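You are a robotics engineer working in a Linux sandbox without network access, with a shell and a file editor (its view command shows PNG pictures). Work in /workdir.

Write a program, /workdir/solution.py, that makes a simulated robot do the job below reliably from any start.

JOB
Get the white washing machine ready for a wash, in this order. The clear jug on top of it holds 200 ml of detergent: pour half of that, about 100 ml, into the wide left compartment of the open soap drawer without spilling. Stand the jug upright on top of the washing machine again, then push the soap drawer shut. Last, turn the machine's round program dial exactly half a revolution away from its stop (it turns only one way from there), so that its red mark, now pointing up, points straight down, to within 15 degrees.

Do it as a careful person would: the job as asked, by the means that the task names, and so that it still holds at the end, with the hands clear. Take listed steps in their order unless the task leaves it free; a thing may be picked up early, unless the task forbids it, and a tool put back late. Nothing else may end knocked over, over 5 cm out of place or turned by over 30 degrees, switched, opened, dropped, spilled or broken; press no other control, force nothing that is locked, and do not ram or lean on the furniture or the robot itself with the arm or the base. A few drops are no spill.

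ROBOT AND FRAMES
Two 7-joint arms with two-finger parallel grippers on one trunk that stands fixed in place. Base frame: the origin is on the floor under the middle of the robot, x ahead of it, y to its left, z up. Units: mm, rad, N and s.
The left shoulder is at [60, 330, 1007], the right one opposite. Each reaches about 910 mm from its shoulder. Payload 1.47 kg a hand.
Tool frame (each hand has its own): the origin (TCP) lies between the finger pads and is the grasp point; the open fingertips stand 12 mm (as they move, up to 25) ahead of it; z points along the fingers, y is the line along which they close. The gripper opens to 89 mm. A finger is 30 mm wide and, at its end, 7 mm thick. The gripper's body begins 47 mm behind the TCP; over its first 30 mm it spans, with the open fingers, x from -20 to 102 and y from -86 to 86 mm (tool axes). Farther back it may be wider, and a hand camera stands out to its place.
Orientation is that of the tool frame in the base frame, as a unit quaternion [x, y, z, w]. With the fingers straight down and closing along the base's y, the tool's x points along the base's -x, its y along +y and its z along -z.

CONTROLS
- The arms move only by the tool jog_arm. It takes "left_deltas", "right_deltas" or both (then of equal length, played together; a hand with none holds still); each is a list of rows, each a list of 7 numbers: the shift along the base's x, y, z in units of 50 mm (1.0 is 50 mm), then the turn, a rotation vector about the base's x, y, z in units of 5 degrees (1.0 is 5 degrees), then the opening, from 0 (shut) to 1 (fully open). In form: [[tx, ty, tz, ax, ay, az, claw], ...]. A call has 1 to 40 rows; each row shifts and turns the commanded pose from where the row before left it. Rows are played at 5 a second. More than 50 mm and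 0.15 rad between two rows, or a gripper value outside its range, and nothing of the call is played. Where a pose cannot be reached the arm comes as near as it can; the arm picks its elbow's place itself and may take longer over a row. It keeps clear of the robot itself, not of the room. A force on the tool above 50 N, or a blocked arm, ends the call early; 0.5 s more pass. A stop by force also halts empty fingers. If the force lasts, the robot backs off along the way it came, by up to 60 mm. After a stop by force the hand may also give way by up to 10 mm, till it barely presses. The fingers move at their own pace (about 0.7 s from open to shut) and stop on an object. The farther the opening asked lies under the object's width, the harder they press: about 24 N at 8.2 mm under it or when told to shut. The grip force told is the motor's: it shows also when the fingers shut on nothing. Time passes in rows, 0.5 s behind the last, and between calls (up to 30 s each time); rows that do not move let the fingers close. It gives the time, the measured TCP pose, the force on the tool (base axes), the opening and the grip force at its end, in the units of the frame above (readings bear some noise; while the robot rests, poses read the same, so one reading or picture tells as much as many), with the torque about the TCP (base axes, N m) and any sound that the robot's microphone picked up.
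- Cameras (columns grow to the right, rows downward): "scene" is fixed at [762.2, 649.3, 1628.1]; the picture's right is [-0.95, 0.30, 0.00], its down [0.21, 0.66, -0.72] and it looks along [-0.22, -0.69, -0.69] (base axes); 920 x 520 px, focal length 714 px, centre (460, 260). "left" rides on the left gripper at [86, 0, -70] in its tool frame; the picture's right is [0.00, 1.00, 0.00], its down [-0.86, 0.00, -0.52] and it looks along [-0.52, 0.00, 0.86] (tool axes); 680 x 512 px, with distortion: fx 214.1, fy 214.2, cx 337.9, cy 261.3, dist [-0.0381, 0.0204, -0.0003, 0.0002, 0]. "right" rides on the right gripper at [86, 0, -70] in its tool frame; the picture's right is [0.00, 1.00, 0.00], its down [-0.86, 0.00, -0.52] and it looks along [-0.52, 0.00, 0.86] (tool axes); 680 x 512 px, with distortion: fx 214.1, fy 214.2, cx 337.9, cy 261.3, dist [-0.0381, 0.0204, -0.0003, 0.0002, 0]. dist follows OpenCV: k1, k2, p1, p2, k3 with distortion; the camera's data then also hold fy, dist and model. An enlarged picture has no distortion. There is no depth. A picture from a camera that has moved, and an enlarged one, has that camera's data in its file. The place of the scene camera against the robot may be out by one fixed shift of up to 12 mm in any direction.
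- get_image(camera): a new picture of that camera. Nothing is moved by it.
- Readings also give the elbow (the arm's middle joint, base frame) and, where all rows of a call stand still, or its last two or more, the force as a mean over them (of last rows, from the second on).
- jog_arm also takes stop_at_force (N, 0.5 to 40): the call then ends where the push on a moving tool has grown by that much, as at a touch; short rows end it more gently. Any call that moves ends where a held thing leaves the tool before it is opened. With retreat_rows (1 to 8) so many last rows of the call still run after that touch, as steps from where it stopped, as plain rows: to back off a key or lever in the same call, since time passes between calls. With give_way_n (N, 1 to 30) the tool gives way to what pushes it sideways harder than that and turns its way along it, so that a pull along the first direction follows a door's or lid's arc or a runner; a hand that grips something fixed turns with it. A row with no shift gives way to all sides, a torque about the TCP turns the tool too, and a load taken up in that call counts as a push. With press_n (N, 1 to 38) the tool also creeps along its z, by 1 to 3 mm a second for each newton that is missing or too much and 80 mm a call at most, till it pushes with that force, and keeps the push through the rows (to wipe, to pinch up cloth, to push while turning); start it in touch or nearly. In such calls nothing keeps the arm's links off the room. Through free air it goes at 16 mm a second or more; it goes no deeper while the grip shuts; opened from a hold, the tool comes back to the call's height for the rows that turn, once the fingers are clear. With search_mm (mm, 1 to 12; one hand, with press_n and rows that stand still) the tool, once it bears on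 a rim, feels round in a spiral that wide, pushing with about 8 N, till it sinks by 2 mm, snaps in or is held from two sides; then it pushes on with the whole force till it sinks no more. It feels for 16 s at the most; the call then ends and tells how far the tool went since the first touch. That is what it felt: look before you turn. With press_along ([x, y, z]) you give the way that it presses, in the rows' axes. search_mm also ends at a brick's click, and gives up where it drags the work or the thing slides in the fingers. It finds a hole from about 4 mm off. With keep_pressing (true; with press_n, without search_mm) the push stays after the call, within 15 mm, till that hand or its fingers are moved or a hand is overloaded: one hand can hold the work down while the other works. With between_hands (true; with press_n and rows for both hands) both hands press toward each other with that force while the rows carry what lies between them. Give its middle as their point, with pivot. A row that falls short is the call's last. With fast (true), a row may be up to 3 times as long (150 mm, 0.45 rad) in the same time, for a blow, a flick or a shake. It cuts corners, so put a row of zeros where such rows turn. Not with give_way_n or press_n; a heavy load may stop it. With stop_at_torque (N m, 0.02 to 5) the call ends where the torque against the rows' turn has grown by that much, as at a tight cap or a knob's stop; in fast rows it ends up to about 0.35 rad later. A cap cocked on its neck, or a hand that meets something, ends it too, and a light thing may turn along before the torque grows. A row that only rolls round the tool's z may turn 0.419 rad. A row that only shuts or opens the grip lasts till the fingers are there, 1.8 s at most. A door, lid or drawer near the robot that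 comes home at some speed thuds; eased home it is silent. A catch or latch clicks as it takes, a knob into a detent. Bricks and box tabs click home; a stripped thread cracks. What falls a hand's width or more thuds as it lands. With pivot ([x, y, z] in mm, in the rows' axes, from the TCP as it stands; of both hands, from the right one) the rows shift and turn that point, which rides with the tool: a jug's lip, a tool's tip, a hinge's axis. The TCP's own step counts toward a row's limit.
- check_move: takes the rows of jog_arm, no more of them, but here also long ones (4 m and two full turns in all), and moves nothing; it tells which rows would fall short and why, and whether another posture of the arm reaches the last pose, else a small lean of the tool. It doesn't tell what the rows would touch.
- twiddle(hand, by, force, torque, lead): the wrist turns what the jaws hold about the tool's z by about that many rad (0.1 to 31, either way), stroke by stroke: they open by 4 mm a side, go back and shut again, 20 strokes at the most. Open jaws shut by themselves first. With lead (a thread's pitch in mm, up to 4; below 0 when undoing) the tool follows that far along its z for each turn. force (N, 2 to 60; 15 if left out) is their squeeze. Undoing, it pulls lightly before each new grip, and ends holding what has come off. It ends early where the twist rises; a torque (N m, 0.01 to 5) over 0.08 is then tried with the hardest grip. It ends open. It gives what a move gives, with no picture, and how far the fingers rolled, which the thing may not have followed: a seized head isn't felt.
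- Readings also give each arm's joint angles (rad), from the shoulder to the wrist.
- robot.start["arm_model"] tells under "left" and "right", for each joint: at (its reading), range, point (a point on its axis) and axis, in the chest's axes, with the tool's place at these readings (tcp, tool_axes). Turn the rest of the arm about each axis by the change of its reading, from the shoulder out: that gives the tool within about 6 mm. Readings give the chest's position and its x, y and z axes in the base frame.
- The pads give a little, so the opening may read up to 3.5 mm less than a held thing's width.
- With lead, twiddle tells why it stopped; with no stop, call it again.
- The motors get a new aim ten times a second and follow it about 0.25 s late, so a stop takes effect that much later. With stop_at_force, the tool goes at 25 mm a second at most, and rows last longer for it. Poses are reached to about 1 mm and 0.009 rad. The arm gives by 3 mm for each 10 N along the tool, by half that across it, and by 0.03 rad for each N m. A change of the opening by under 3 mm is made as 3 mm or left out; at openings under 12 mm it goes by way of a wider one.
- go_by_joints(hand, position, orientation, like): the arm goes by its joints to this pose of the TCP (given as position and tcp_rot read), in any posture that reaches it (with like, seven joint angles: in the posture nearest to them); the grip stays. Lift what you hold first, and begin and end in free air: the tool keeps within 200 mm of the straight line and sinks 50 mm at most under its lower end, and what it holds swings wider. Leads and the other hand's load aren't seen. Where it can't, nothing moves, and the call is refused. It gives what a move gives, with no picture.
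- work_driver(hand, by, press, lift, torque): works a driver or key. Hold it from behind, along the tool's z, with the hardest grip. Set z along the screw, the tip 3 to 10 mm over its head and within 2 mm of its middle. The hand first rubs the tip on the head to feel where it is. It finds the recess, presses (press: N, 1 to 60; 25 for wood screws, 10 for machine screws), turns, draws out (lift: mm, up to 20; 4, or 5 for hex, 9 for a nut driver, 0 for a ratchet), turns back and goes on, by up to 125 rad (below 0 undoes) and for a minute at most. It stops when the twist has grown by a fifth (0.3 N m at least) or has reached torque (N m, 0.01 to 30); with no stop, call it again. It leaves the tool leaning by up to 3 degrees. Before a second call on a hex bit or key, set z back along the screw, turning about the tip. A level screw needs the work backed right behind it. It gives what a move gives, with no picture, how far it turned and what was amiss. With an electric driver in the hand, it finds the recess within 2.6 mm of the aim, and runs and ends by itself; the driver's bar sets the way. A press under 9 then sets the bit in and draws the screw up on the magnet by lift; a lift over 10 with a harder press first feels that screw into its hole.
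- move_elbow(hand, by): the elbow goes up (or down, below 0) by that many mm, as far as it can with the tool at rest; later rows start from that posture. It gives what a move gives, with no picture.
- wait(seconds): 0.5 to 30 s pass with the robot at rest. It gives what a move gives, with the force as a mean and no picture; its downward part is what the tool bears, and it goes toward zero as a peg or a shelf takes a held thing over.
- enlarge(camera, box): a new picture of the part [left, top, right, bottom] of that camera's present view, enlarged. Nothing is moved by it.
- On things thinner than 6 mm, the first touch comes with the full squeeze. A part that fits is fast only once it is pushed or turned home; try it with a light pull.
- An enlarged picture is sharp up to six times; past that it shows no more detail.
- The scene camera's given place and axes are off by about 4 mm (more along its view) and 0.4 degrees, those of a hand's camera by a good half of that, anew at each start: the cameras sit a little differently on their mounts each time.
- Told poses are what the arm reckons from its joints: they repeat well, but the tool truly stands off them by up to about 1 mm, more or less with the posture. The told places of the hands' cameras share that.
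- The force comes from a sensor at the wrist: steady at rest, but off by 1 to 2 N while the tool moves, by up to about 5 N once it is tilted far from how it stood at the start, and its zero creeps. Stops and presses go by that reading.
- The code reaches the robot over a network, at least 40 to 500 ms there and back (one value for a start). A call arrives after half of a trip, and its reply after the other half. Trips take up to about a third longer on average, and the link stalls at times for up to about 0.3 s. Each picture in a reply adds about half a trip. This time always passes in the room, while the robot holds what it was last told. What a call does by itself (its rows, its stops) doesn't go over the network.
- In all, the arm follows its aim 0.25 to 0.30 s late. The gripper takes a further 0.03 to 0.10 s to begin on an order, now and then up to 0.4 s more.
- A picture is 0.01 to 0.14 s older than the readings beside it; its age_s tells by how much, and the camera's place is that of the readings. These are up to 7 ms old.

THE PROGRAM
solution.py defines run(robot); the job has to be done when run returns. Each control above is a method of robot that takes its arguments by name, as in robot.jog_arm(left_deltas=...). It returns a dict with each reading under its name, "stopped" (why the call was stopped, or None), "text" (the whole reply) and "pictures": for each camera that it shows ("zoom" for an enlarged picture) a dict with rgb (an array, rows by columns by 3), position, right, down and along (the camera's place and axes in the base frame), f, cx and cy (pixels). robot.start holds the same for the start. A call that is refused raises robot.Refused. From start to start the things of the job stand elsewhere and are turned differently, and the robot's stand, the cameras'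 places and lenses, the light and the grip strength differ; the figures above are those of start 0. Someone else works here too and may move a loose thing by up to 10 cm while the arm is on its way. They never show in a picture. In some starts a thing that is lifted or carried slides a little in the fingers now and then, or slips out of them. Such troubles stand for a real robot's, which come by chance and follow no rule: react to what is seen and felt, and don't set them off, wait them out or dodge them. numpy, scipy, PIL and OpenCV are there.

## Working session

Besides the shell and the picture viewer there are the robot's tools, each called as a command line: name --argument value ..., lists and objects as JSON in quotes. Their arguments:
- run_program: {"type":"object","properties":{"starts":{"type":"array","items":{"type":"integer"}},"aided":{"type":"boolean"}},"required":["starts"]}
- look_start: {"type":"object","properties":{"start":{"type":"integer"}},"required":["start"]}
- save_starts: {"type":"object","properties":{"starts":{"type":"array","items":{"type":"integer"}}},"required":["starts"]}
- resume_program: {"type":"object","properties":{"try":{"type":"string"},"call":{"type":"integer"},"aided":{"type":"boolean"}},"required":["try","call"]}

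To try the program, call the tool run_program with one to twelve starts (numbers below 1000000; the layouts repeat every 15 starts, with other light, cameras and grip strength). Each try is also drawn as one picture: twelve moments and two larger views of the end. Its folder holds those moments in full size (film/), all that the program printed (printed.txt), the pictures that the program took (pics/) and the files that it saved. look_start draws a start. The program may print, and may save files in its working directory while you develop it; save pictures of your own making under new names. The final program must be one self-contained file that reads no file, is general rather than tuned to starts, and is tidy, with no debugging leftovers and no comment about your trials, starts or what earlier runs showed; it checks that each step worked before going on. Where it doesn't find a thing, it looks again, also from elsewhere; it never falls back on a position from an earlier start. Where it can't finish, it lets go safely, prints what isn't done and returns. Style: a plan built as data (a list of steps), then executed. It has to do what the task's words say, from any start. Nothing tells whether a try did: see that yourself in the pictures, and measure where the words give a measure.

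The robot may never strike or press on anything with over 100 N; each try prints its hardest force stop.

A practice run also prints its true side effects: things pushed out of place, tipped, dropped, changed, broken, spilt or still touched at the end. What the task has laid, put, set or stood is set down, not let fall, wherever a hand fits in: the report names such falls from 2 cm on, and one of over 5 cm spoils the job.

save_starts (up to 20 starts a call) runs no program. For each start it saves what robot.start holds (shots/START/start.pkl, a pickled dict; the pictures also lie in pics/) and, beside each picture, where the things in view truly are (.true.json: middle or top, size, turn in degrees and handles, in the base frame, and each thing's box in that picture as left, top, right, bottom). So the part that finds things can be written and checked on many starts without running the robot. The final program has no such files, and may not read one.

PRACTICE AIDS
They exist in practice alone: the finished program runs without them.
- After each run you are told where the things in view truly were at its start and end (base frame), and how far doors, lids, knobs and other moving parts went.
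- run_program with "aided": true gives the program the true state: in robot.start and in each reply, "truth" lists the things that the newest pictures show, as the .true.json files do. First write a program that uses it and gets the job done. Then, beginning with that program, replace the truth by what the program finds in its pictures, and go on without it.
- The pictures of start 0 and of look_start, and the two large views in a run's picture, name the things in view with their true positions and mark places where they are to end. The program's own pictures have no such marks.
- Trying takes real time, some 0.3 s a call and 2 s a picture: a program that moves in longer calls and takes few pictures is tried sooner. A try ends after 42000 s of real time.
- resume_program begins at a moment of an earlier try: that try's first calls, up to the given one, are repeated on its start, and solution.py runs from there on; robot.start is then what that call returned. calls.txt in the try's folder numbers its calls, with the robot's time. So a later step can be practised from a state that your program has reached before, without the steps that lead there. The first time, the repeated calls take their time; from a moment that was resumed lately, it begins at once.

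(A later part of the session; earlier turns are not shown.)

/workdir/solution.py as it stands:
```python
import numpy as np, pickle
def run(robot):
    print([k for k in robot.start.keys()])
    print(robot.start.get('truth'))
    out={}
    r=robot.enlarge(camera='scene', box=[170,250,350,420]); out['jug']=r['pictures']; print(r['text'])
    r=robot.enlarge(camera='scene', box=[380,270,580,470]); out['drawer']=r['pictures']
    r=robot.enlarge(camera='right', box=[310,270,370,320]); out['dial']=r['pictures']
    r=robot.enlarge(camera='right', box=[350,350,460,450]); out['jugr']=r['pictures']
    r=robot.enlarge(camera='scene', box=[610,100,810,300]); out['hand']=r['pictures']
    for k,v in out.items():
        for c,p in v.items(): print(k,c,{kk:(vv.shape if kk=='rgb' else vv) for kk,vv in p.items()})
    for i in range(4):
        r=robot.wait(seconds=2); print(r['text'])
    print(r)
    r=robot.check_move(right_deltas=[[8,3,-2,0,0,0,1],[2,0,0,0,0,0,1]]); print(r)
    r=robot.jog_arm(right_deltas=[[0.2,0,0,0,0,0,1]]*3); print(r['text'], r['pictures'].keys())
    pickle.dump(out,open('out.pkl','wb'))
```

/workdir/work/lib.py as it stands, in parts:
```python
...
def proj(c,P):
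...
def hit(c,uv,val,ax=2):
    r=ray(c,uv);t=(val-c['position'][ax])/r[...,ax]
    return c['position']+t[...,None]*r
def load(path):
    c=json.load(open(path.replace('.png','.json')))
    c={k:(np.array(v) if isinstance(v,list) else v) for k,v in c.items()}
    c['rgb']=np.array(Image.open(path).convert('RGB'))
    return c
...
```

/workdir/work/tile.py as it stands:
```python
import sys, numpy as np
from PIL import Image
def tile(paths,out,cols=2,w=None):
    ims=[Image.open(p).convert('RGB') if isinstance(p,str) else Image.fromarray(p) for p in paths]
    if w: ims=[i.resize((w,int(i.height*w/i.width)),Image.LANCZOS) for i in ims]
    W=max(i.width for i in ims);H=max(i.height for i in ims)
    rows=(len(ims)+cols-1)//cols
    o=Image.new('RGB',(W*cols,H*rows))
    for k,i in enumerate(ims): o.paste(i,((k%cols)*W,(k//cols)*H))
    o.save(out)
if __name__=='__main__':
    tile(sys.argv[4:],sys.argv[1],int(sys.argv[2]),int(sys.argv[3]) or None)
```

```bash
cd /workdir; cat > work/m3.py <<'E'
import sys; sys.path.insert(0,'work')
from lib import *
from scipy.optimize import least_squares
np.set_printoptions(precision=0,suppress=True)
c=load('runs/002_start0/pics/005_zoom.png')
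T=np.array([357.4,160.3,1093.5])+[3.5,3,0]
obs=np.array([(282,157),(330,149),(373,196),(318,212),(265,230),(305,273),(352,270)])
def pts(p):
    x0,x1,w,z0,z1=p
    return T+np.array([(x1,-w,z1),(x0,-w,z1),(x0,w,z1),(x1,w,z1),(x1,-w,z0),(x1,w,z0),(x0,w,z0)])
r=least_squares(lambda p:(proj(c,pts(p))-obs).ravel(),[35,65,20,70,110]);print(r.x,r.fun)
print('cam box',hit(c,[(596,143),(662,192),(621,237),(556,192)],T[1])-T, hit(c,[(596,143),(662,192),(621,237),(556,192)],T[1]+18)-T)
print('finger',hit(c,[(384,478),(427,493),(400,418),(462,420)],T[1]+50)-T)
print('knuckle',hit(c,[(535,392),(505,410),(470,298)],T[1]+80)-T)
print('ring',hit(c,[(350,80),(563,100)],T[1])-T, 'body',hit(c,[(418,370),(520,340),(555,200),(315,140)],T[1])-T)
E
python3 work/m3.py
cat > work/kin.py <<'E'
import numpy as np, pickle
from scipy.spatial.transform import Rotation as Rot
M=pickle.load(open('/workdir/shots/0/start.pkl','rb'))['arm_model']
CH=np.array([0,0,1007.])
def rod(a,t):
    K=np.array([[0,-a[2],a[1]],[a[2],0,-a[0]],[-a[1],a[0],0]]);return np.eye(3)+np.sin(t)*K+(1-np.cos(t))*K@K
class Arm:
    def __init__(s,hand):
        m=M[hand];s.at=np.array(m['at']);s.rng=np.array(m['range']);s.pt=np.array(m['point'])+CH;s.ax=np.array(m['axis']);s.ax/=np.linalg.norm(s.ax,axis=1)[:,None]
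        s.tcp=np.array(m['tcp'])+CH;s.R=np.array(m['tool_axes']).T
    def fk(s,q):
        R=np.eye(3);t=np.zeros(3);P=[];A=[]
        for i in range(7):
            p=R@s.pt[i]+t;a=R@s.ax[i];P.append(p);A.append(a)
            Q=rod(a,q[i]-s.at[i]);R=Q@R;t=Q@(t-p)+p
        return R@s.tcp+t,R@s.R,np.array(P),np.array(A)
    def ik(s,p,R,q,n=60):
        q=q.copy()
        for _ in range(n):
            x,Rx,P,A=s.fk(q)
            e=np.r_[(p-x)/300,Rot.from_matrix(R@Rx.T).as_rotvec()]
            if np.linalg.norm(e)<1e-3: return q,True
            J=np.vstack([np.cross(A,x-P).T/300,A.T])
            dq=J.T@np.linalg.solve(J@J.T+1e-3*np.eye(6),e)
            dq*=min(1,0.3/np.abs(dq).max())
            q=np.clip(q+dq,s.rng[:,0],s.rng[:,1])
        return q,False
E
cat > work/reach.py <<'E'
import numpy as np
L={0:(840,9,-177),1:(752,30,133),2:(768,32,113),3:(684,-65,4),4:(608,-46,42),5:(666,-124,148),6:(781,108,-170),7:(655,13,139),8:(781,45,-86),9:(785,41,108),10:(810,-72,82),11:(731,30,85),12:(754,71,-72),13:(664,67,-23),14:(688,85,129)}
def slack(S,p,z):
    w=p-246.8*z-S; a=w@z; b=np.linalg.norm(w-a*z); return 649-np.hypot(a,abs(b-76))
for k,(x,y,yaw) in L.items():
    h=np.radians(yaw);p=np.array([x+92*np.cos(h),y+92*np.sin(h),935])
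    out=f'{k:2d} {yaw:5d} '
    for hand,S in (('L',np.array([60,330,1007])),('R',np.array([60,-330,1007]))):
        for ph in (20,45,70):
            best=None
            for psi in sorted(range(-140,141,5),key=abs):
                a=h+np.pi+np.radians(psi);f=np.radians(ph)
                z=np.array([np.cos(a)*np.cos(f),np.sin(a)*np.cos(f),-np.sin(f)])
                if min(slack(S,p,z),slack(S,p-60*z,z))>15: best=psi;break
            out+=f'{hand}{ph}:{str(best):>5} '
    print(out)
E
python3 work/reach.py
```

```text
[ 30.  51.  16.  80. 113.] [-2.  3. -1.  1. -1.  1.  3. -4.  0. -1. -1.  5.  2. -3.]
cam box [[-1240. -1162.  -930.]
 [-1257. -1042.  -930.]
 [-1148.  -977.  -930.]
 [-1125. -1084.  -930.]] [[-1220. -1142.  -912.]
 [-1236. -1023.  -912.]
 [-1129.  -959.  -912.]
 [-1106. -1065.  -912.]]
finger [[-604. -649. -880.]
 [-636. -616. -880.]
 [-669. -726. -880.]
 [-732. -702. -880.]]
knuckle [[-808. -691. -850.]
 [-761. -676. -850.]
 [-828. -853. -850.]]
ring [[-1000. -1398.  -930.]
 [-1257. -1264.  -930.]] body [[ -769.  -834.  -930.]
 [ -913.  -844.  -930.]
 [-1113. -1069.  -930.]
 [ -882. -1284.  -930.]]
 0  -177 L20:    0 L45:    0 L70:    0 R20:    0 R45:    0 R70:    0 
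 1   133 L20:    0 L45:    0 L70:    0 R20:   15 R45:   20 R70:   50 
 2   113 L20:    0 L45:    0 L70:    0 R20:   45 R45:   55 R70: None 
 3     4 L20:   95 L45:  105 L70: None R20: -100 R45: -105 R70: -140 
 4    42 L20:   35 L45:   30 L70:   40 R20:   90 R45:   90 R70:  100 
 5   148 L20:    0 L45:    0 L70:    0 R20:    0 R45:    0 R70:    0 
 6  -170 L20:    0 L45:    0 L70:    0 R20:    0 R45:    0 R70:    0 
 7   139 L20:    0 L45:    0 L70:    0 R20:    0 R45:    0 R70:    0 
 8   -86 L20:  -70 L45:  -85 L70: None R20:  -10 R45:  -20 R70: None 
 9   108 L20:    0 L45:    0 L70:    0 R20:   60 R45:   75 R70: None 
10    82 L20:   25 L45:   40 L70: None R20:   80 R45:   95 R70: None 
11    85 L20:    5 L45:    5 L70:   15 R20:   75 R45:   90 R70: None 
12   -72 L20:  -80 L45:  -85 L70: None R20:  -25 R45:  -30 R70: None 
13   -23 L20: -110 L45: -115 L70: -140 R20:  -65 R45:  -75 R70: None 
14   129 L20:    0 L45:    0 L70:    0 R20:   25 R45:   25 R70:   50 
```

```bash
cd /workdir; cat > work/base.py <<'E'
import numpy as np, pickle, cv2
from scipy.spatial.transform import Rotation as Rot
np.set_printoptions(precision=2,suppress=True,linewidth=200)
X,Y,Z=np.eye(3)
def turn(axis,deg): return Rot.from_rotvec(np.radians(deg)*np.asarray(axis,float)).as_matrix()
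def flat(deg): return np.array([np.cos(np.radians(deg)),np.sin(np.radians(deg)),0.])
def aim(heading,pitch,roll=0):
    h=flat(heading);f=np.radians(pitch)
    z=h*np.cos(f)-Z*np.sin(f);x=h*np.sin(f)+Z*np.cos(f)
    return np.c_[x,np.cross(z,x),z]@turn(Z,roll)
class Hand:
    def __init__(s,robot,name):
        s.robot=robot;s.name=name;s.take(robot.start);s.claw=1.0 if s.gap>80 else 0.0
    def take(s,r):
        n=s.name;s.r=r
        s.p=np.array(r[n+'_position'],float);s.R=Rot.from_quat(r[n+'_tcp_rot']).as_matrix()
        s.gap=r[n+'_finger_gap'];s.q=np.array(r[n+'_joint angles']);s.F=np.array(r[n+'_wrist_force']);s.T=np.array(r[n+'_wrist_torque'])
        return r
    def rows(s,poses):
        p,R=s.p,s.R;out=[]
        for p1,R1 in poses:
            out.append([*((p1-p)/50),*(np.degrees(Rot.from_matrix(R1@R.T).as_rotvec())/5),s.claw]);p,R=p1,R1
        return [[float(v) for v in r] for r in out]
    def follow(s,poses,**kw):
        for i in range(0,len(poses),40):
            r=s.take(s.robot.jog_arm(**{s.name+'_deltas':s.rows(poses[i:i+40])},**kw))
            if r['stopped']: print('STOP',r['stopped']);break
        p,R=poses[-1]
        print(f"t={r['time_s']} err",s.p-p,np.degrees(Rot.from_matrix(s.R@R.T).as_rotvec()),'q',s.q,'F',s.F,'T',s.T,'gap',s.gap,r[s.name+'_grip_force'],[l for l in r['text'].split('\n') if 'sound' in l or 'short' in l or 'hear' in l])
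        return r
    def go(s,*way,mm=35,deg=7,**kw):
        poses=[];p,R=s.p,s.R
        for p1,R1 in way:
            p1=np.asarray(p1,float)
            v=Rot.from_matrix(R1@R.T).as_rotvec()
            n=int(np.ceil(max(np.linalg.norm(p1-p)/mm,np.degrees(np.linalg.norm(v))/deg,1)))
            poses+=[(p+(p1-p)*k/n,Rot.from_rotvec(v*k/n).as_matrix()@R) for k in range(1,n+1)]
            p,R=p1,R1
        return s.follow(poses,**kw)
    def grip(s,claw,n=4):
        s.claw=claw;return s.follow([(s.p,s.R)]*n)
    def weigh(s,t=2):
        r=s.take(s.robot.wait(seconds=t));return np.array(r[s.name+'_mean force'])
def truth(r,name):
    for t in r['truth']:
        if name in t['name']: return t
def jugtruth(robot):
    r=robot.get_image(camera='scene');t=truth(r,'jug');print('   JUG',t and {k:t[k] for k in('centre','yaw','tilt','foot_top_z','size')});return t
E
cat work/base.py > solution.py; cat >> solution.py <<'E'
def run(robot):
    L=Hand(robot,'left')
    t=truth(robot.start,'jug');top=truth(robot.start,'top')['top'];xf,ym=top[0]-279,top[1]
    yaw=t['yaw'];ax=np.array([*t['centre'][:2],850.])-24.5*flat(yaw)
    print('w0',L.weigh())
    up=np.array([400,250,1150.])
    L.go((up,aim(-120,90)),(up,aim(-60,80)),(up+[50,0,0],aim(yaw+180,45)))
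    robot.get_image(camera='left')
    R=aim(yaw+180,25);g=ax+92*flat(yaw)+83*Z-2*R[:,2]
    L.claw=0.6
    L.go((g-90*R[:,2]+60*Z,R),(g-70*R[:,2],R))
    robot.get_image(camera='left')
    L.go((g,R),mm=10)
    robot.get_image(camera='left');jugtruth(robot)
    print('w empty',L.weigh())
    L.grip(0.0,6);jugtruth(robot)
    gp,gR=L.p.copy(),L.R.copy()
    L.go((g+20*Z,R),mm=4);jugtruth(robot)
    for i in range(3): print('w full',L.weigh(),L.T)
    jugtruth(robot);robot.get_image(camera='left')
    lip=ax-50*flat(yaw)+150*Z
    rel=gp-lip
    def pose(lipat,tilt,h=90):
        Q=turn(np.cross(flat(h),Z),tilt)@turn(Z,h-yaw)
        return np.asarray(lipat)+Q@rel,Q@gR
    spot=np.array([xf-78,ym+240,832.])
    L.go((g+50*Z,R),pose([xf-78,ym+200,1050],0),mm=15,deg=4);jugtruth(robot)
    print('w',L.weigh(),L.T)
    poses=[]
    for a in np.arange(2,57,2.): poses.append(pose([xf-78,ym+240,1050-(1050-860)*(a/56)**1.5],a))
    L.follow(poses);jugtruth(robot)
    print('w',L.weigh(),L.T)
    L.go(pose(spot+5*Z,60),mm=5,deg=1);jugtruth(robot)
    print('w',L.weigh(),L.T);robot.get_image(camera='left')
    robot.enlarge(camera='scene',box=[330,200,640,520])
E
```

```text
(no output)
```

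run_program --starts '[0]' --aided true

```text
start 0: the program ran to its end; ended at 71 s after 30 calls; force stops 0; side effects: jug tipped; jug is still touched; picture: runs/003_start0/film.png
truly, at the start (base frame, mm): water jug middle [816.0, 8.0, 925.0], turned -177.0 degrees; washing machine soap drawer middle [537.0, 35.0, 770.0], slid to 160.0 (shut 0.0, open 200.0); washing machine top top [895.0, -150.0, 850.0], turned -90.0 degrees; washing machine program dial middle [606.0, -145.0, 776.0], turned to 0.0 degrees (shut 0.0, open 315.0); washing machine power button middle [614.0, -300.0, 760.0], slid to -0.0 (shut 0.0, open 2.0)
truly, at the end (base frame, mm): water jug middle [543.0, 208.0, 861.0], turned 101.0 degrees; washing machine soap drawer middle [537.0, 35.0, 770.0], slid to 159.9 (shut 0.0, open 200.0); washing machine top top [895.0, -150.0, 850.0], turned -90.0 degrees; washing machine program dial middle [606.0, -145.0, 776.0], turned to 0.0 degrees (shut 0.0, open 315.0); towel warmer button middle [782.0, 300.0, 868.0], slid to -0.0 (shut 0.0, open 3.0); towel warmer middle [940.0, 390.0, 925.0], turned -90.0 degrees; towel warmer lid middle [939.0, 390.0, 1021.0], turned to -0.0 degrees (shut 0.0, open 95.0); washing machine power button middle [614.0, -300.0, 760.0], slid to -0.0 (shut 0.0, open 2.0); bath counter top right drawer middle [872.0, 400.0, 694.0], slid to 0.0 (shut 0.0, open 376.0)
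truly, parts that move: washing machine soap drawer slides from 0 (shut) to 200 (open) mm: 160 at the start, 159.9 to 160 on the way, 159.9 at the end; washing machine program dial turns from 0 (shut) to 315 (open) degrees: 0 at the start, 0 to 0 on the way, 0 at the end; washing machine power button slides from 0 (shut) to 2 (open) mm: -0 at the start, -0 to -0 on the way, -0 at the end; towel warmer button slides from 0 (shut) to 3 (open) mm: -0 at the start, -0 to -0 on the way, -0 at the end; small spray bottle trigger turns from 0 (shut) to 20 (open) degrees: -0 at the start, -0 to -0 on the way, -0 at the end; towel warmer lid turns from 0 (shut) to 95 (open) degrees: -0 at the start, -0 to -0 on the way, -0 at the end; bath counter top right drawer slides from 0 (shut) to 376 (open) mm: 0 at the start, 0 to 0 on the way, 0 at the end
2] q [ 0.09 -0.82  0.15  2.52 -0.14  0.68  0.36] F [ 0.4 -0.4  0.8] T [0.02 0.14 0.04] gap 88.7 0.0 []
t=13.9 err [-0.13  1.15  0.37] [ 0.11 -0.09  0.46] q [-1.61 -0.93  1.89  1.89 -0.52 -0.06  1.49] F [0.5 0.1 1.5] T [-0.03  0.22 -0.01] gap 52.8 0.1 []
t=17.1 err [-0.38 -0.17 -0.05] [0.19 0.01 0.11] q [-1.87 -1.02  2.04  1.66 -0.48 -0.06  1.46] F [ 0.3 -0.6  1.4] T [0.01 0.2  0.08] gap 52.8 0.2 []
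   JUG {'centre': [816.0, 8.0, 925.0], 'yaw': -177.0, 'tilt': 0, 'foot_top_z': [850.0, 1000.0], 'size': [150.0, 101.0, 150.0]}
w empty [ 0.48 -0.32  1.18]
t=23.9 err [0.  0.1 0. ] [0. 0. 0.] q [-1.87 -1.02  2.04  1.66 -0.48 -0.06  1.46] F [ 0.  -0.6  1.2] T [0.06 0.13 0.08] gap 11.6 23.9 []
   JUG {'centre': [816.0, 8.0, 925.0], 'yaw': -177.0, 'tilt': 0, 'foot_top_z': [850.0, 1000.0], 'size': [150.0, 101.0, 150.0]}
t=26.5 err [-0.28 -0.67 -0.45] [-0.01  0.51 -0.01] q [-1.89 -0.96  2.07  1.65 -0.5  -0.02  1.41] F [ 0.8 -0.5 -2.2] T [-0.01  0.51  0.08] gap 11.6 23.7 []
   JUG {'centre': [816.0, 7.0, 944.0], 'yaw': -177.0, 'tilt': 1, 'foot_top_z': [868.0, 1020.0], 'size': [150.0, 101.0, 150.0]}
w full [ 0.7  -0.44 -2.05] [-0.01  0.5   0.07]
w full [ 0.72 -0.43 -2.03] [-0.01  0.51  0.06]
w full [ 0.69 -0.45 -2.01] [0.   0.52 0.09]
   JUG {'centre': [816.0, 7.0, 944.0], 'yaw': -177.0, 'tilt': 1, 'foot_top_z': [868.0, 1020.0], 'size': [150.0, 101.0, 150.0]}
t=43.5 err [-0.35 -0.38  0.1 ] [-0.01  0.05 -0.27] q [-3.01 -0.76  2.68  1.55 -1.8  -1.65  0.79] F [ 0.8 -0.8 -3. ] T [ 0.34  0.06 -0.11] gap 11.6 23.7 []
   JUG {'centre': [543.0, 129.0, 945.0], 'yaw': 94.0, 'tilt': 21, 'foot_top_z': [846.0, 1043.0], 'size': [150.0, 101.0, 150.0]}
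w [ 0.99 -0.99 -2.91] [ 0.34  0.08 -0.14]
t=48.4 err [ -1.75 -11.53  42.88] [-54.89  -0.13   0.22] q [-3.06 -0.75  2.68  1.54 -1.84 -1.66  0.8 ] F [ 1.4 -0.9 -3. ] T [ 0.33  0.11 -0.19] gap 11.6 23.9 ['left hand out of reach, approached as far as the arm can: row 1 (row 1: joint 1, 6 at its end (1 is at the shoulder); short by 23.0 mm and 0.017 rad)']
   JUG {'centre': [542.0, 149.0, 944.0], 'yaw': 95.0, 'tilt': 22, 'foot_top_z': [845.0, 1044.0], 'size': [150.0, 101.0, 150.0]}
w [ 1.25 -0.97 -3.2 ] [ 0.31  0.08 -0.14]
t=65.7 err [-0.75  3.17  5.65] [-0.58  0.03  0.08] q [-2.48 -0.76  2.23  1.33 -2.45 -1.36  1.3 ] F [-0.4  4.7  6.3] T [-0.21  0.    0.01] gap 11.6 23.6 []
   JUG {'centre': [543.0, 208.0, 861.0], 'yaw': 101.0, 'tilt': 67, 'foot_top_z': [760.0, 962.0], 'size': [150.0, 101.0, 150.0]}
w [-0.74  5.06  5.86] [-0.13  0.09 -0.04]
```

View /workdir/runs/003_start0/film.png

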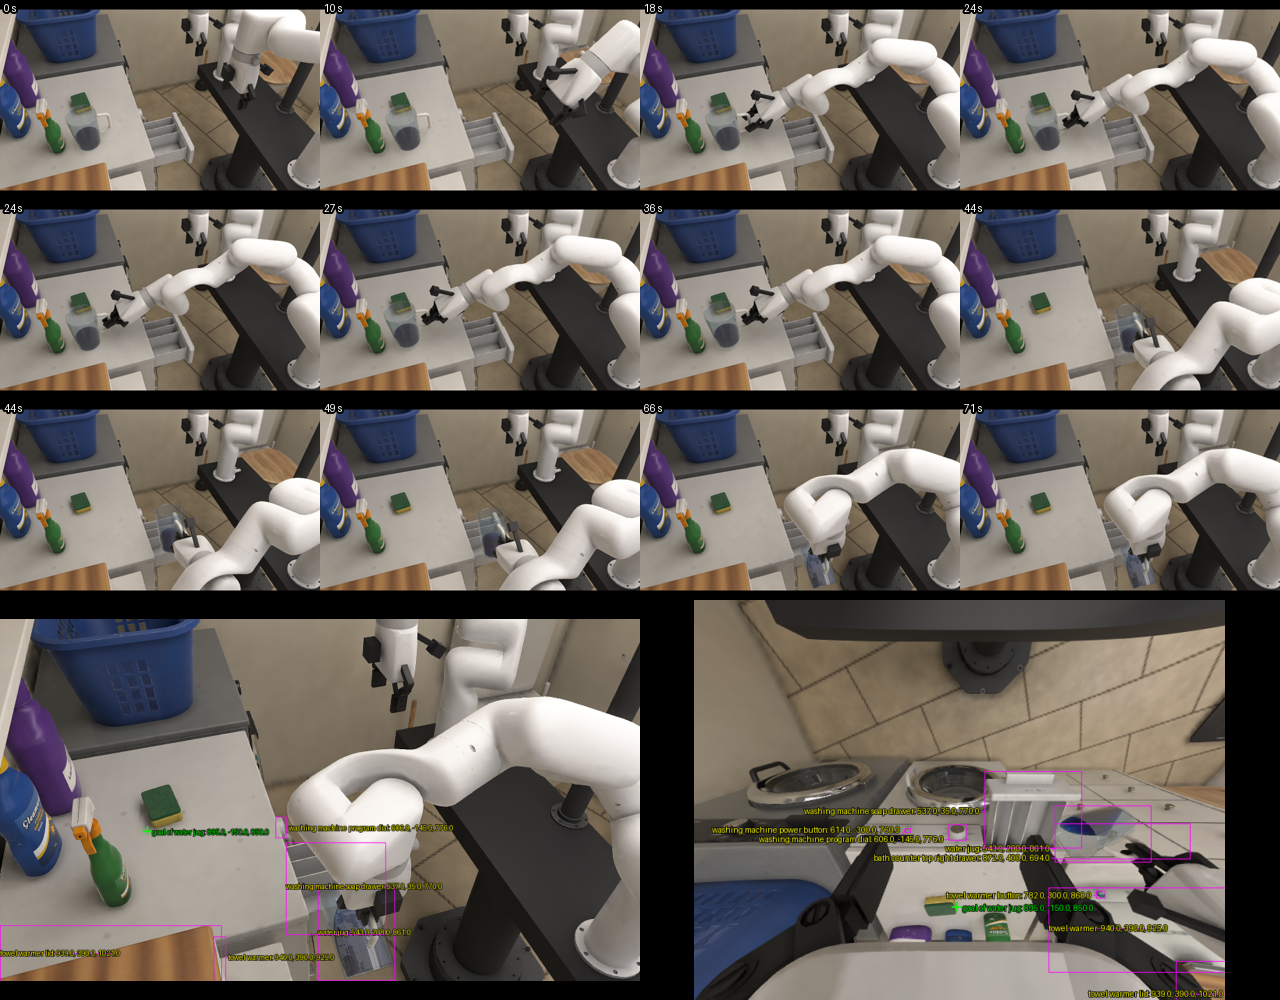

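```bash
cd /workdir; head -4 runs/003_start0/printed.txt; ls runs/003_start0/pics | grep png | tr '\n' ' '
```

```text
w0 [ 0.01 -0.01 -0.01]
t=9.5 err [-0.6  0.2 -0.2] [-0.16 -0.03 -0.22] q [ 0.09 -0.82  0.15  2.52 -0.14  0.68  0.36] F [ 0.4 -0.4  0.8] T [0.02 0.14 0.04] gap 88.7 0.0 []
t=13.9 err [-0.13  1.15  0.37] [ 0.11 -0.09  0.46] q [-1.61 -0.93  1.89  1.89 -0.52 -0.06  1.49] F [0.5 0.1 1.5] T [-0.03  0.22 -0.01] gap 52.8 0.1 []
t=17.1 err [-0.38 -0.17 -0.05] [0.19 0.01 0.11] q [-1.87 -1.02  2.04  1.66 -0.48 -0.06  1.46] F [ 0.3 -0.6  1.4] T [0.01 0.2  0.08] gap 52.8 0.2 []
000_left.png 000_right.png 000_scene.png 004_left.png 006_left.png 009_left.png 010_scene.png 014_scene.png 016_scene.png 021_scene.png 022_left.png 025_scene.png 028_scene.png 033_scene.png 035_left.png 036_zoom.png 
```

```bash
cd /workdir; python3 work/tile.py work/t.png 3 600 runs/003_start0/pics/{004,006,009,022,035}_left.png runs/003_start0/pics/028_scene.png
```

```text
(no output)
```

View /workdir/work/t.png

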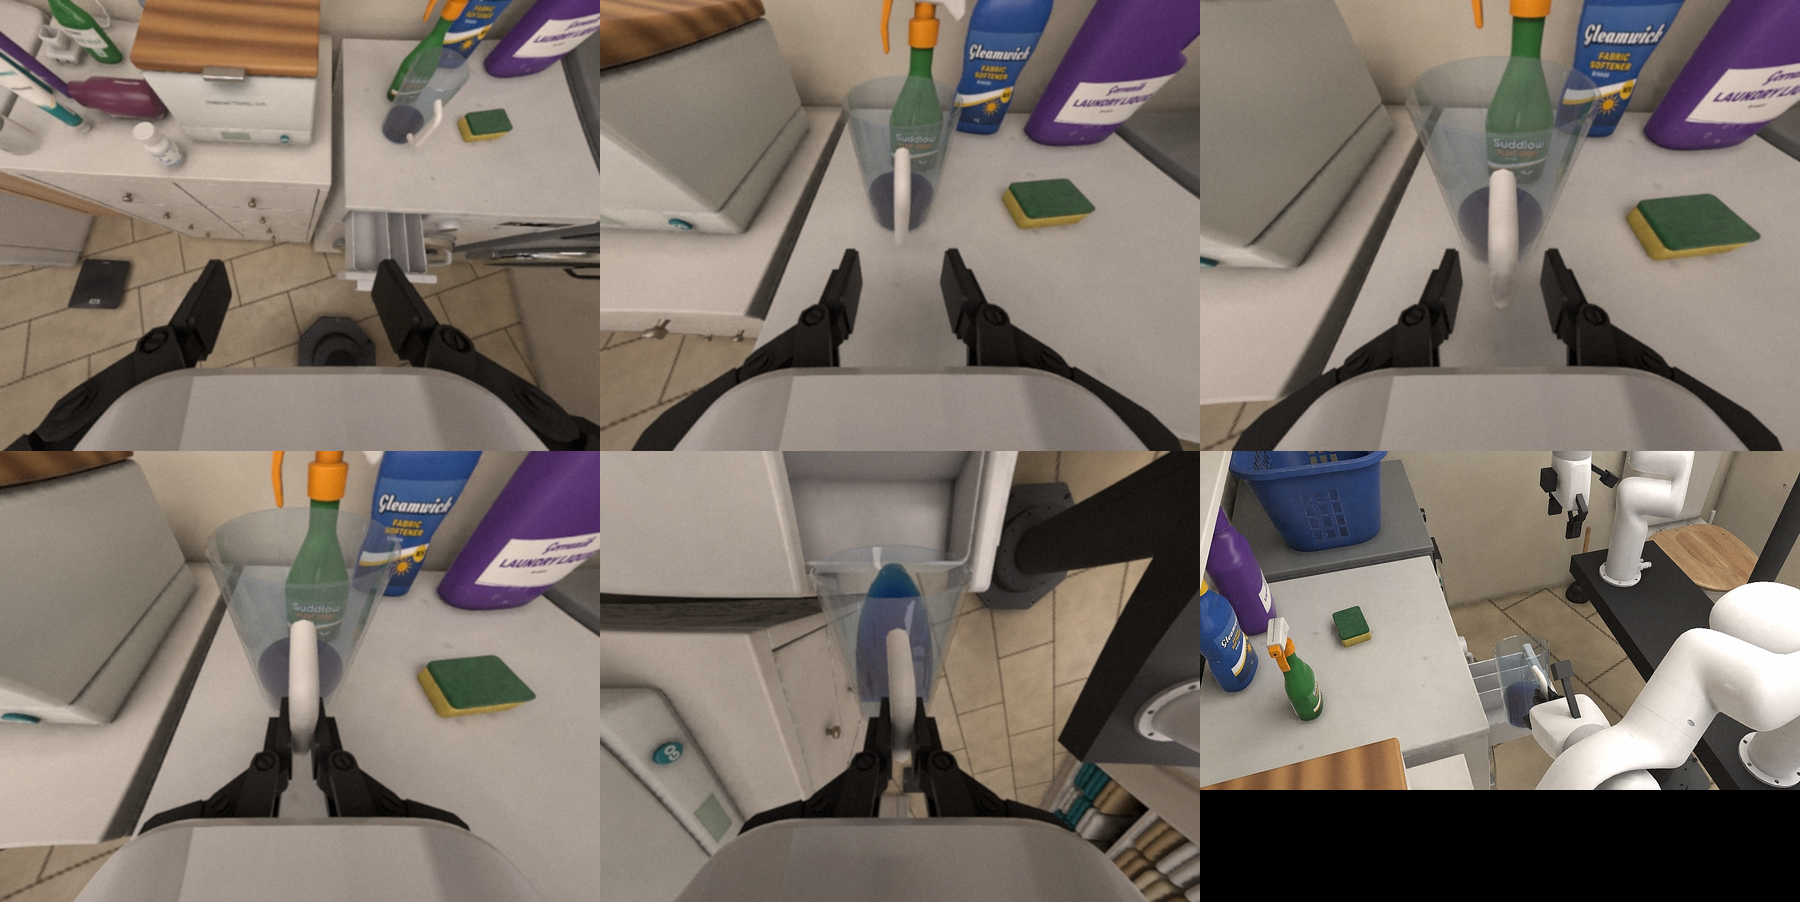

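```bash
cd /workdir; cat >> work/base.py <<'E'
def rod(a,t):
    K=np.array([[0,-a[2],a[1]],[a[2],0,-a[0]],[-a[1],a[0],0]]);return np.eye(3)+np.sin(t)*K+(1-np.cos(t))*K@K
class Arm:
    def __init__(s,m,CH=np.array([0,0,1007.])):
        s.at=np.array(m['at']);s.rng=np.array(m['range']);s.pt=np.array(m['point'])+CH;s.ax=np.array(m['axis']);s.ax/=np.linalg.norm(s.ax,axis=1)[:,None]
        s.tcp=np.array(m['tcp'])+CH;s.R=np.array(m['tool_axes']).T
    def fk(s,q):
        R=np.eye(3);t=np.zeros(3);P=[];A=[]
        for i in range(7):
            p=R@s.pt[i]+t;a=R@s.ax[i];P.append(p);A.append(a)
            Q=rod(a,q[i]-s.at[i]);R=Q@R;t=Q@(t-p)+p
        return R@s.tcp+t,R@s.R,np.array(P),np.array(A)
    def ik(s,p,R,q,n=60):
        q=np.array(q,float)
        for _ in range(n):
            x,Rx,P,A=s.fk(q)
            e=np.r_[(p-x)/300,Rot.from_matrix(R@Rx.T).as_rotvec()]
            if np.linalg.norm(e)<1e-3: return q,True
            J=np.vstack([np.cross(A,x-P).T/300,A.T])
            dq=J.T@np.linalg.solve(J@J.T+1e-3*np.eye(6),e)
            dq*=min(1,0.3/np.abs(dq).max())
            q=np.clip(q+dq,s.rng[:,0],s.rng[:,1])
        return q,False
def byjoints(H,p,R,like):
    r=H.take(H.robot.go_by_joints(hand=H.name,position=[float(v) for v in p],orientation=[float(v) for v in Rot.from_matrix(R).as_quat()],like=[float(v) for v in like]))
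    print('by joints',r['time_s'],H.p-p,H.q,r['stopped']);return r
E
cat work/base.py > solution.py; cat >> solution.py <<'E'
def run(robot):
    L=Hand(robot,'right');A=Arm(robot.start['arm_model']['right'])
    t=truth(robot.start,'jug');top=truth(robot.start,'top')['top'];xf,ym=top[0]-279,top[1]
    yaw=t['yaw'];ax=np.array([*t['centre'][:2],850.])-24.5*flat(yaw)
    l=Hand(robot,'left');l.go((np.array([250,450,1150.]),l.R))
    R=aim(yaw-80,20);g=ax+92*flat(yaw)+93*Z-5*R[:,2]
    hover=g-120*R[:,2]+80*Z
    q,ok=A.ik(hover,R,[1.8,-0.7,-1.0,1.8,0,0.6,0]);print(q,ok)
    byjoints(L,hover,R,q)
    L.claw=0.46
    L.go((g-70*R[:,2],R))
    robot.get_image(camera='right')
    L.go((g,R),mm=10)
    robot.get_image(camera='right');jugtruth(robot)
    print('w empty',L.weigh())
    L.grip(0.0,6);jugtruth(robot)
    gp,gR=L.p.copy(),L.R.copy()
    L.go((g+20*Z,R),mm=4);jugtruth(robot)
    for i in range(2): print('w full',L.weigh(),L.T)
    robot.get_image(camera='right')
    lip=ax-50*flat(yaw)+150*Z
    rel=gp-lip
    def pose(lipat,tilt,h=90):
        Q=turn(np.cross(flat(h),Z),tilt)@turn(Z,h-yaw)
        return np.asarray(lipat)+Q@rel,Q@gR
    spot=np.array([xf-78,ym+240,835.])
    L.go((g+50*Z,R),pose([xf-78,ym+200,1050],0),mm=15,deg=4);jugtruth(robot)
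    print('w',L.weigh(),L.T)
    for k in range(2):
      poses=[]
      for a in np.arange(2,29,2.)+28*k: poses.append(pose([xf-78,ym+240,1050-(1050-880)*(a/56)**1.5],a))
      L.follow(poses);jugtruth(robot)
    print('w',L.weigh(),L.T)
    L.go(pose(spot+15*Z,60),mm=5,deg=1);jugtruth(robot)
    print('w',L.weigh(),L.T);robot.get_image(camera='right')
E
```

```text
(no output)
```

run_program --starts '[11]' --aided true

```text
start 11: the program ran to its end; ended at 51 s after 27 calls; force stops 0; side effects: jug tipped; jug is still touched; picture: runs/004_start11/film.png
truly, at the start (base frame, mm): water jug middle [733.0, 54.0, 925.0], turned 85.0 degrees; washing machine soap drawer middle [487.0, 135.0, 770.0], slid to 160.0 (shut 0.0, open 200.0); washing machine top top [845.0, -50.0, 850.0], turned -90.0 degrees; washing machine program dial middle [556.0, -45.0, 776.0], turned to 0.0 degrees (shut 0.0, open 315.0); washing machine power button middle [564.0, -200.0, 760.0], slid to -0.0 (shut 0.0, open 2.0); towel warmer button middle [732.0, 400.0, 868.0], slid to -0.0 (shut 0.0, open 3.0)
truly, at the end (base frame, mm): water jug middle [501.0, 295.0, 879.0], turned 96.0 degrees; washing machine soap drawer middle [487.0, 135.0, 770.0], slid to 160.0 (shut 0.0, open 200.0); washing machine top top [845.0, -50.0, 850.0], turned -90.0 degrees; washing machine program dial middle [556.0, -45.0, 776.0], turned to 0.0 degrees (shut 0.0, open 315.0); towel warmer button middle [732.0, 400.0, 868.0], slid to -0.0 (shut 0.0, open 3.0); lid middle [680.0, 680.0, 930.0], turned -90.0 degrees; pill bottle middle [680.0, 680.0, 888.0], turned -90.0 degrees; towel warmer middle [890.0, 490.0, 925.0], turned -90.0 degrees
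truly, parts that move: washing machine soap drawer slides from 0 (shut) to 200 (open) mm: 160 at the start, 160 to 160 on the way, 160 at the end; washing machine program dial turns from 0 (shut) to 315 (open) degrees: 0 at the start, 0 to 0 on the way, 0 at the end; washing machine power button slides from 0 (shut) to 2 (open) mm: -0 at the start, -0 to -0 on the way, -0 at the end; towel warmer button slides from 0 (shut) to 3 (open) mm: -0 at the start, -0 to -0 on the way, -0 at the end; small spray bottle trigger turns from 0 (shut) to 20 (open) degrees: -0 at the start, -0 to -0 on the way, -0 at the end; towel warmer lid turns from 0 (shut) to 95 (open) degrees: -0 at the start, -0 to -0 on the way, -0 at the end
 []
[ 1.81  0.97 -1.37  1.82  0.2   0.07  0.82] True
by joints 7.3 [0.13 0.29 0.55] [ 1.81  0.98 -1.38  1.82  0.26  0.07  0.78] None
t=9.1 err [ 0.13  0.1  -0.15] [ 0.2   0.15 -0.1 ] q [ 1.6   1.16 -1.21  1.7   0.31 -0.04  0.86] F [-0.4 -0.2  0.4] T [-0.02 -0.01  0.01] gap 41.2 0.0 []
t=11.6 err [-0.2  -0.23 -0.61] [-0.04 -0.12 -0.14] q [ 1.36  1.27 -1.15  1.4   0.3   0.    0.89] F [-2.4  0.4  0.8] T [-0.1  -0.1  -0.11] gap 41.2 0.1 []
   JUG {'centre': [745.0, 49.0, 925.0], 'yaw': 85.0, 'tilt': 0, 'foot_top_z': [850.0, 1000.0], 'size': [150.0, 101.0, 150.0]}
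w empty [-1.    0.17 -0.27]
t=17.4 err [-0.2 -0.1  0.6] [-0.51 -0.02 -0.08] q [ 1.36  1.28 -1.15  1.41  0.3   0.    0.88] F [-0.6 -1.1  0.5] T [-0.31 -0.02  0.01] gap 12.0 27.7 []
   JUG {'centre': [747.0, 56.0, 925.0], 'yaw': 88.0, 'tilt': 0, 'foot_top_z': [850.0, 1000.0], 'size': [150.0, 101.0, 150.0]}
t=19.8 err [ 0.7   0.57 -0.41] [0.64 0.17 0.07] q [ 1.35  1.23 -1.14  1.4   0.29  0.02  0.86] F [ 0.1  0.3 -3.3] T [ 0.22  0.02 -0.05] gap 12.0 27.9 []
   JUG {'centre': [748.0, 57.0, 943.0], 'yaw': 88.0, 'tilt': 2, 'foot_top_z': [866.0, 1021.0], 'size': [150.0, 101.0, 150.0]}
w full [ 0.02  0.25 -3.31] [ 0.23  0.02 -0.05]
w full [ 0.03  0.25 -3.27] [ 0.23  0.02 -0.05]
t=31.7 err [-1.43  0.8   0.8 ] [-0.17 -0.    0.23] q [ 1.99  1.3  -1.4   1.53  0.29  0.38  1.07] F [-0.2  0.1 -3.2] T [ 0.24  0.02 -0.02] gap 12.0 28.0 []
   JUG {'centre': [500.0, 228.0, 975.0], 'yaw': 93.0, 'tilt': 1, 'foot_top_z': [899.0, 1051.0], 'size': [150.0, 101.0, 150.0]}
w [-0.27  0.02 -3.26] [ 0.24  0.03 -0.01]
t=38.5 err [-0.23 -0.01  0.25] [ 0.05 -0.19  0.17] q [ 1.92  1.45 -1.47  1.4   0.46  0.26  1.49] F [-0.3  0.  -3.7] T [ 0.14 -0.01 -0.01] gap 12.0 27.4 []
   JUG {'centre': [502.0, 294.0, 960.0], 'yaw': 93.0, 'tilt': 29, 'foot_top_z': [857.0, 1063.0], 'size': [150.0, 101.0, 150.0]}
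t=42.4 err [ 0.57 -0.28 -0.44] [ 0.05  0.07 -0.22] q [ 1.98  1.72 -1.54  1.56  0.73  0.05  1.95] F [-0.1  0.  -3.2] T [-0.04  0.04 -0.03] gap 12.0 27.9 []
   JUG {'centre': [501.0, 296.0, 901.0], 'yaw': 94.0, 'tilt': 57, 'foot_top_z': [796.0, 1007.0], 'size': [150.0, 101.0, 150.0]}
w [-0.29  0.09 -2.99] [-0.04  0.08 -0.05]
t=47.2 err [-0.33  0.29  0.47] [-0.08 -0.05  0.25] q [ 1.99  1.81 -1.55  1.58  0.78  0.02  2.04] F [-0.3 -0.3 -3.3] T [-0.03  0.03  0.02] gap 12.0 27.7 []
   JUG {'centre': [501.0, 295.0, 879.0], 'yaw': 96.0, 'tilt': 60, 'foot_top_z': [775.0, 983.0], 'size': [150.0, 101.0, 150.0]}
w [-0.26 -0.22 -3.24] [-0.03  0.04  0.02]
```

```bash
cd /workdir; cat runs/*_start11/printed.txt | cut -c1-220
```

```text
t=2.7 err [-0.5  0.5  0.4] [0. 0. 0.] q [ 0.87 -1.15 -0.5   2.08 -0.53  2.09 -2.77] F [ 0.1 -0.2  0.4] T [ 0.02  0.02 -0.01] gap 88.8 0.0 []
[ 1.81  0.97 -1.37  1.82  0.2   0.07  0.82] True
by joints 7.3 [0.13 0.29 0.55] [ 1.81  0.98 -1.38  1.82  0.26  0.07  0.78] None
t=9.1 err [ 0.13  0.1  -0.15] [ 0.2   0.15 -0.1 ] q [ 1.6   1.16 -1.21  1.7   0.31 -0.04  0.86] F [-0.4 -0.2  0.4] T [-0.02 -0.01  0.01] gap 41.2 0.0 []
t=11.6 err [-0.2  -0.23 -0.61] [-0.04 -0.12 -0.14] q [ 1.36  1.27 -1.15  1.4   0.3   0.    0.89] F [-2.4  0.4  0.8] T [-0.1  -0.1  -0.11] gap 41.2 0.1 []
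   JUG {'centre': [745.0, 49.0, 925.0], 'yaw': 85.0, 'tilt': 0, 'foot_top_z': [850.0, 1000.0], 'size': [150.0, 101.0, 150.0]}
w empty [-1.    0.17 -0.27]
t=17.4 err [-0.2 -0.1  0.6] [-0.51 -0.02 -0.08] q [ 1.36  1.28 -1.15  1.41  0.3   0.    0.88] F [-0.6 -1.1  0.5] T [-0.31 -0.02  0.01] gap 12.0 27.7 []
   JUG {'centre': [747.0, 56.0, 925.0], 'yaw': 88.0, 'tilt': 0, 'foot_top_z': [850.0, 1000.0], 'size': [150.0, 101.0, 150.0]}
t=19.8 err [ 0.7   0.57 -0.41] [0.64 0.17 0.07] q [ 1.35  1.23 -1.14  1.4   0.29  0.02  0.86] F [ 0.1  0.3 -3.3] T [ 0.22  0.02 -0.05] gap 12.0 27.9 []
   JUG {'centre': [748.0, 57.0, 943.0], 'yaw': 88.0, 'tilt': 2, 'foot_top_z': [866.0, 1021.0], 'size': [150.0, 101.0, 150.0]}
w full [ 0.02  0.25 -3.31] [ 0.23  0.02 -0.05]
w full [ 0.03  0.25 -3.27] [ 0.23  0.02 -0.05]
t=31.7 err [-1.43  0.8   0.8 ] [-0.17 -0.    0.23] q [ 1.99  1.3  -1.4   1.53  0.29  0.38  1.07] F [-0.2  0.1 -3.2] T [ 0.24  0.02 -0.02] gap 12.0 28.0 []
   JUG {'centre': [500.0, 228.0, 975.0], 'yaw': 93.0, 'tilt': 1, 'foot_top_z': [899.0, 1051.0], 'size': [150.0, 101.0, 150.0]}
w [-0.27  0.02 -3.26] [ 0.24  0.03 -0.01]
t=38.5 err [-0.23 -0.01  0.25] [ 0.05 -0.19  0.17] q [ 1.92  1.45 -1.47  1.4   0.46  0.26  1.49] F [-0.3  0.  -3.7] T [ 0.14 -0.01 -0.01] gap 12.0 27.4 []
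   JUG {'centre': [502.0, 294.0, 960.0], 'yaw': 93.0, 'tilt': 29, 'foot_top_z': [857.0, 1063.0], 'size': [150.0, 101.0, 150.0]}
t=42.4 err [ 0.57 -0.28 -0.44] [ 0.05  0.07 -0.22] q [ 1.98  1.72 -1.54  1.56  0.73  0.05  1.95] F [-0.1  0.  -3.2] T [-0.04  0.04 -0.03] gap 12.0 27.9 []
   JUG {'centre': [501.0, 296.0, 901.0], 'yaw': 94.0, 'tilt': 57, 'foot_top_z': [796.0, 1007.0], 'size': [150.0, 101.0, 150.0]}
w [-0.29  0.09 -2.99] [-0.04  0.08 -0.05]
t=47.2 err [-0.33  0.29  0.47] [-0.08 -0.05  0.25] q [ 1.99  1.81 -1.55  1.58  0.78  0.02  2.04] F [-0.3 -0.3 -3.3] T [-0.03  0.03  0.02] gap 12.0 27.7 []
   JUG {'centre': [501.0, 295.0, 879.0], 'yaw': 96.0, 'tilt': 60, 'foot_top_z': [775.0, 983.0], 'size': [150.0, 101.0, 150.0]}
w [-0.26 -0.22 -3.24] [-0.03  0.04  0.02]
```

```bash
cd /workdir; ls runs/004_start11/pics/*_right.png runs/004_start11/film | tr '\n' ' '; python3 work/tile.py work/t.png 3 600 $(ls runs/004_start11/pics/*_right.png | tail -4) $(ls runs/004_start11/pics/*_scene.png | sed -n '2p;$p')
```

```text
runs/004_start11/pics/000_right.png runs/004_start11/pics/005_right.png runs/004_start11/pics/007_right.png runs/004_start11/pics/018_right.png runs/004_start11/pics/032_right.png  runs/004_start11/film: 00_0s.png 01_7s.png 02_12s.png 03_18s.png 04_20s.png 05_26s.png 06_32s.png 07_32s.png 08_38s.png 09_43s.png 10_47s.png 11_51s.png 
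```

View /workdir/work/t.png

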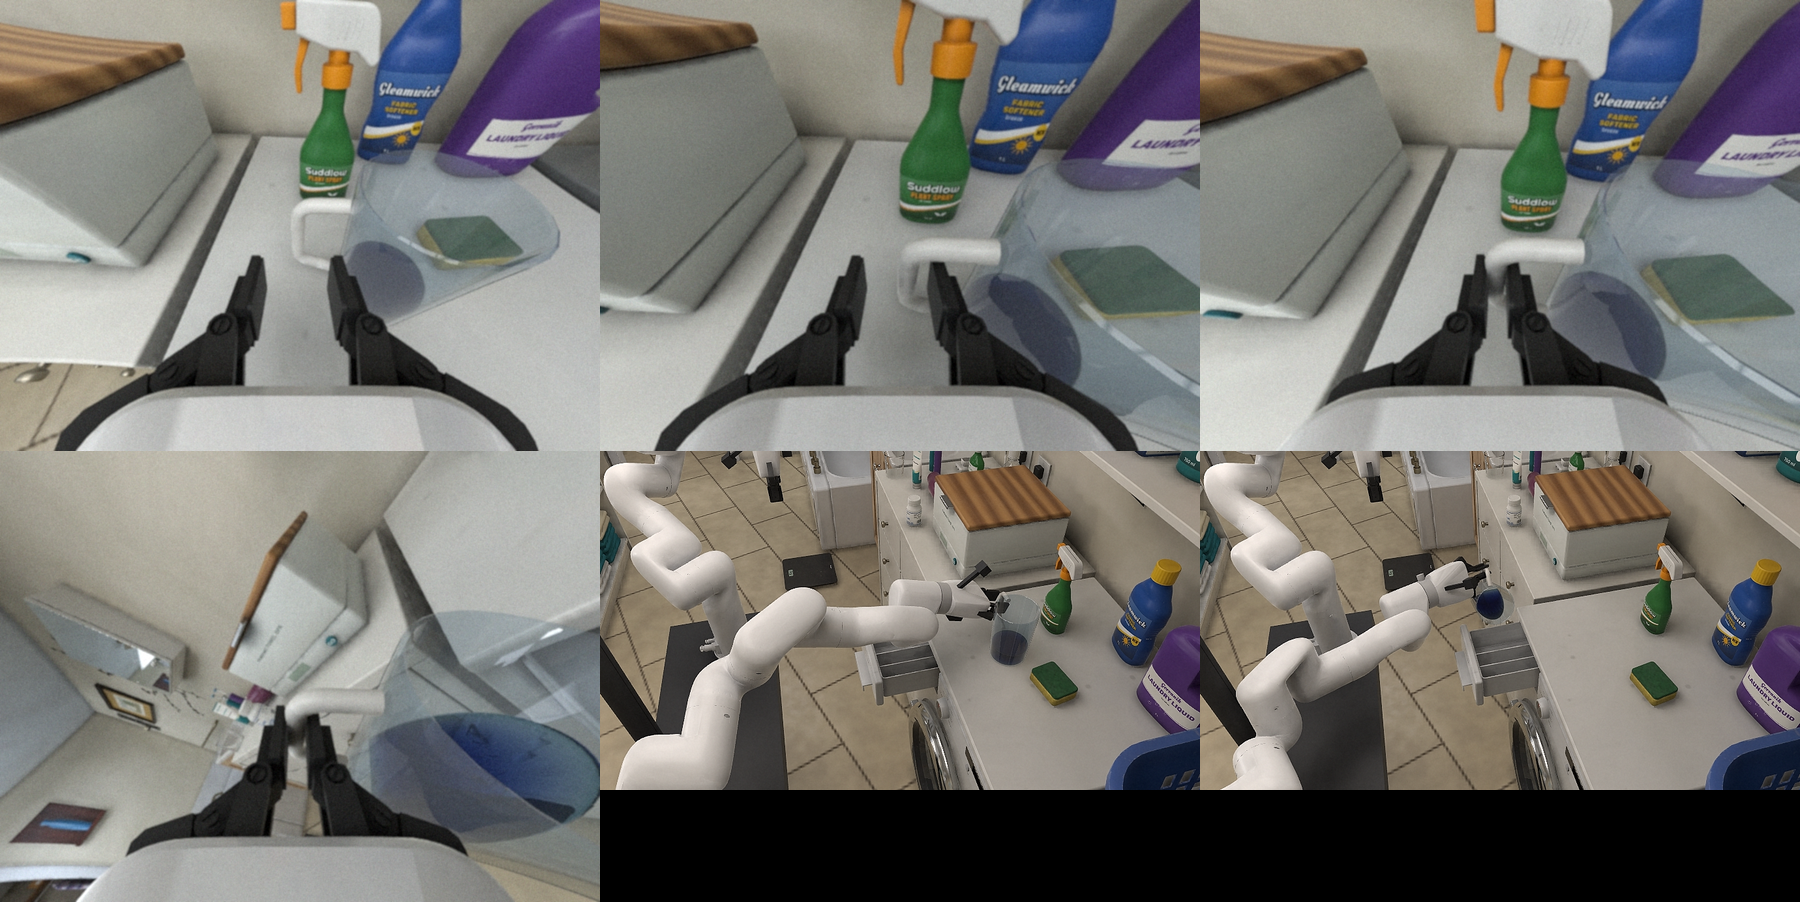

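```bash
cd /workdir; cat work/base.py > solution.py; cat >> solution.py <<'E'
def run(robot):
    L=Hand(robot,'right')
    lip0=np.array([501,192.5,851.5]);p0,R0=L.p.copy(),L.R.copy()
    def pose(t,dz=-15):
        Q=turn(X,t-60);return lip0+[-10,0,dz]+Q@(p0-lip0),Q@R0
    L.go(pose(60),mm=4)
    print(60,L.weigh(3))
    for t in (62,64,66,67,68,69,70,71,72,73,74,75):
        L.go(pose(t),mm=4,deg=0.5)
        a=L.weigh(1);b=L.weigh(2);c=L.weigh(2);print('TILT',t,a,b,c,L.T)
        if t in (66,68,70,72,75):
            r=robot.enlarge(camera='scene',box=[380,180,600,400]);print(truth(r,'jug'))
    L.go(pose(60),mm=4,deg=1.5)
    print(60,L.weigh(3),L.weigh(3));robot.enlarge(camera='scene',box=[380,180,600,400])
    print(L.r['truth'])
E
```

```text
(no output)
```

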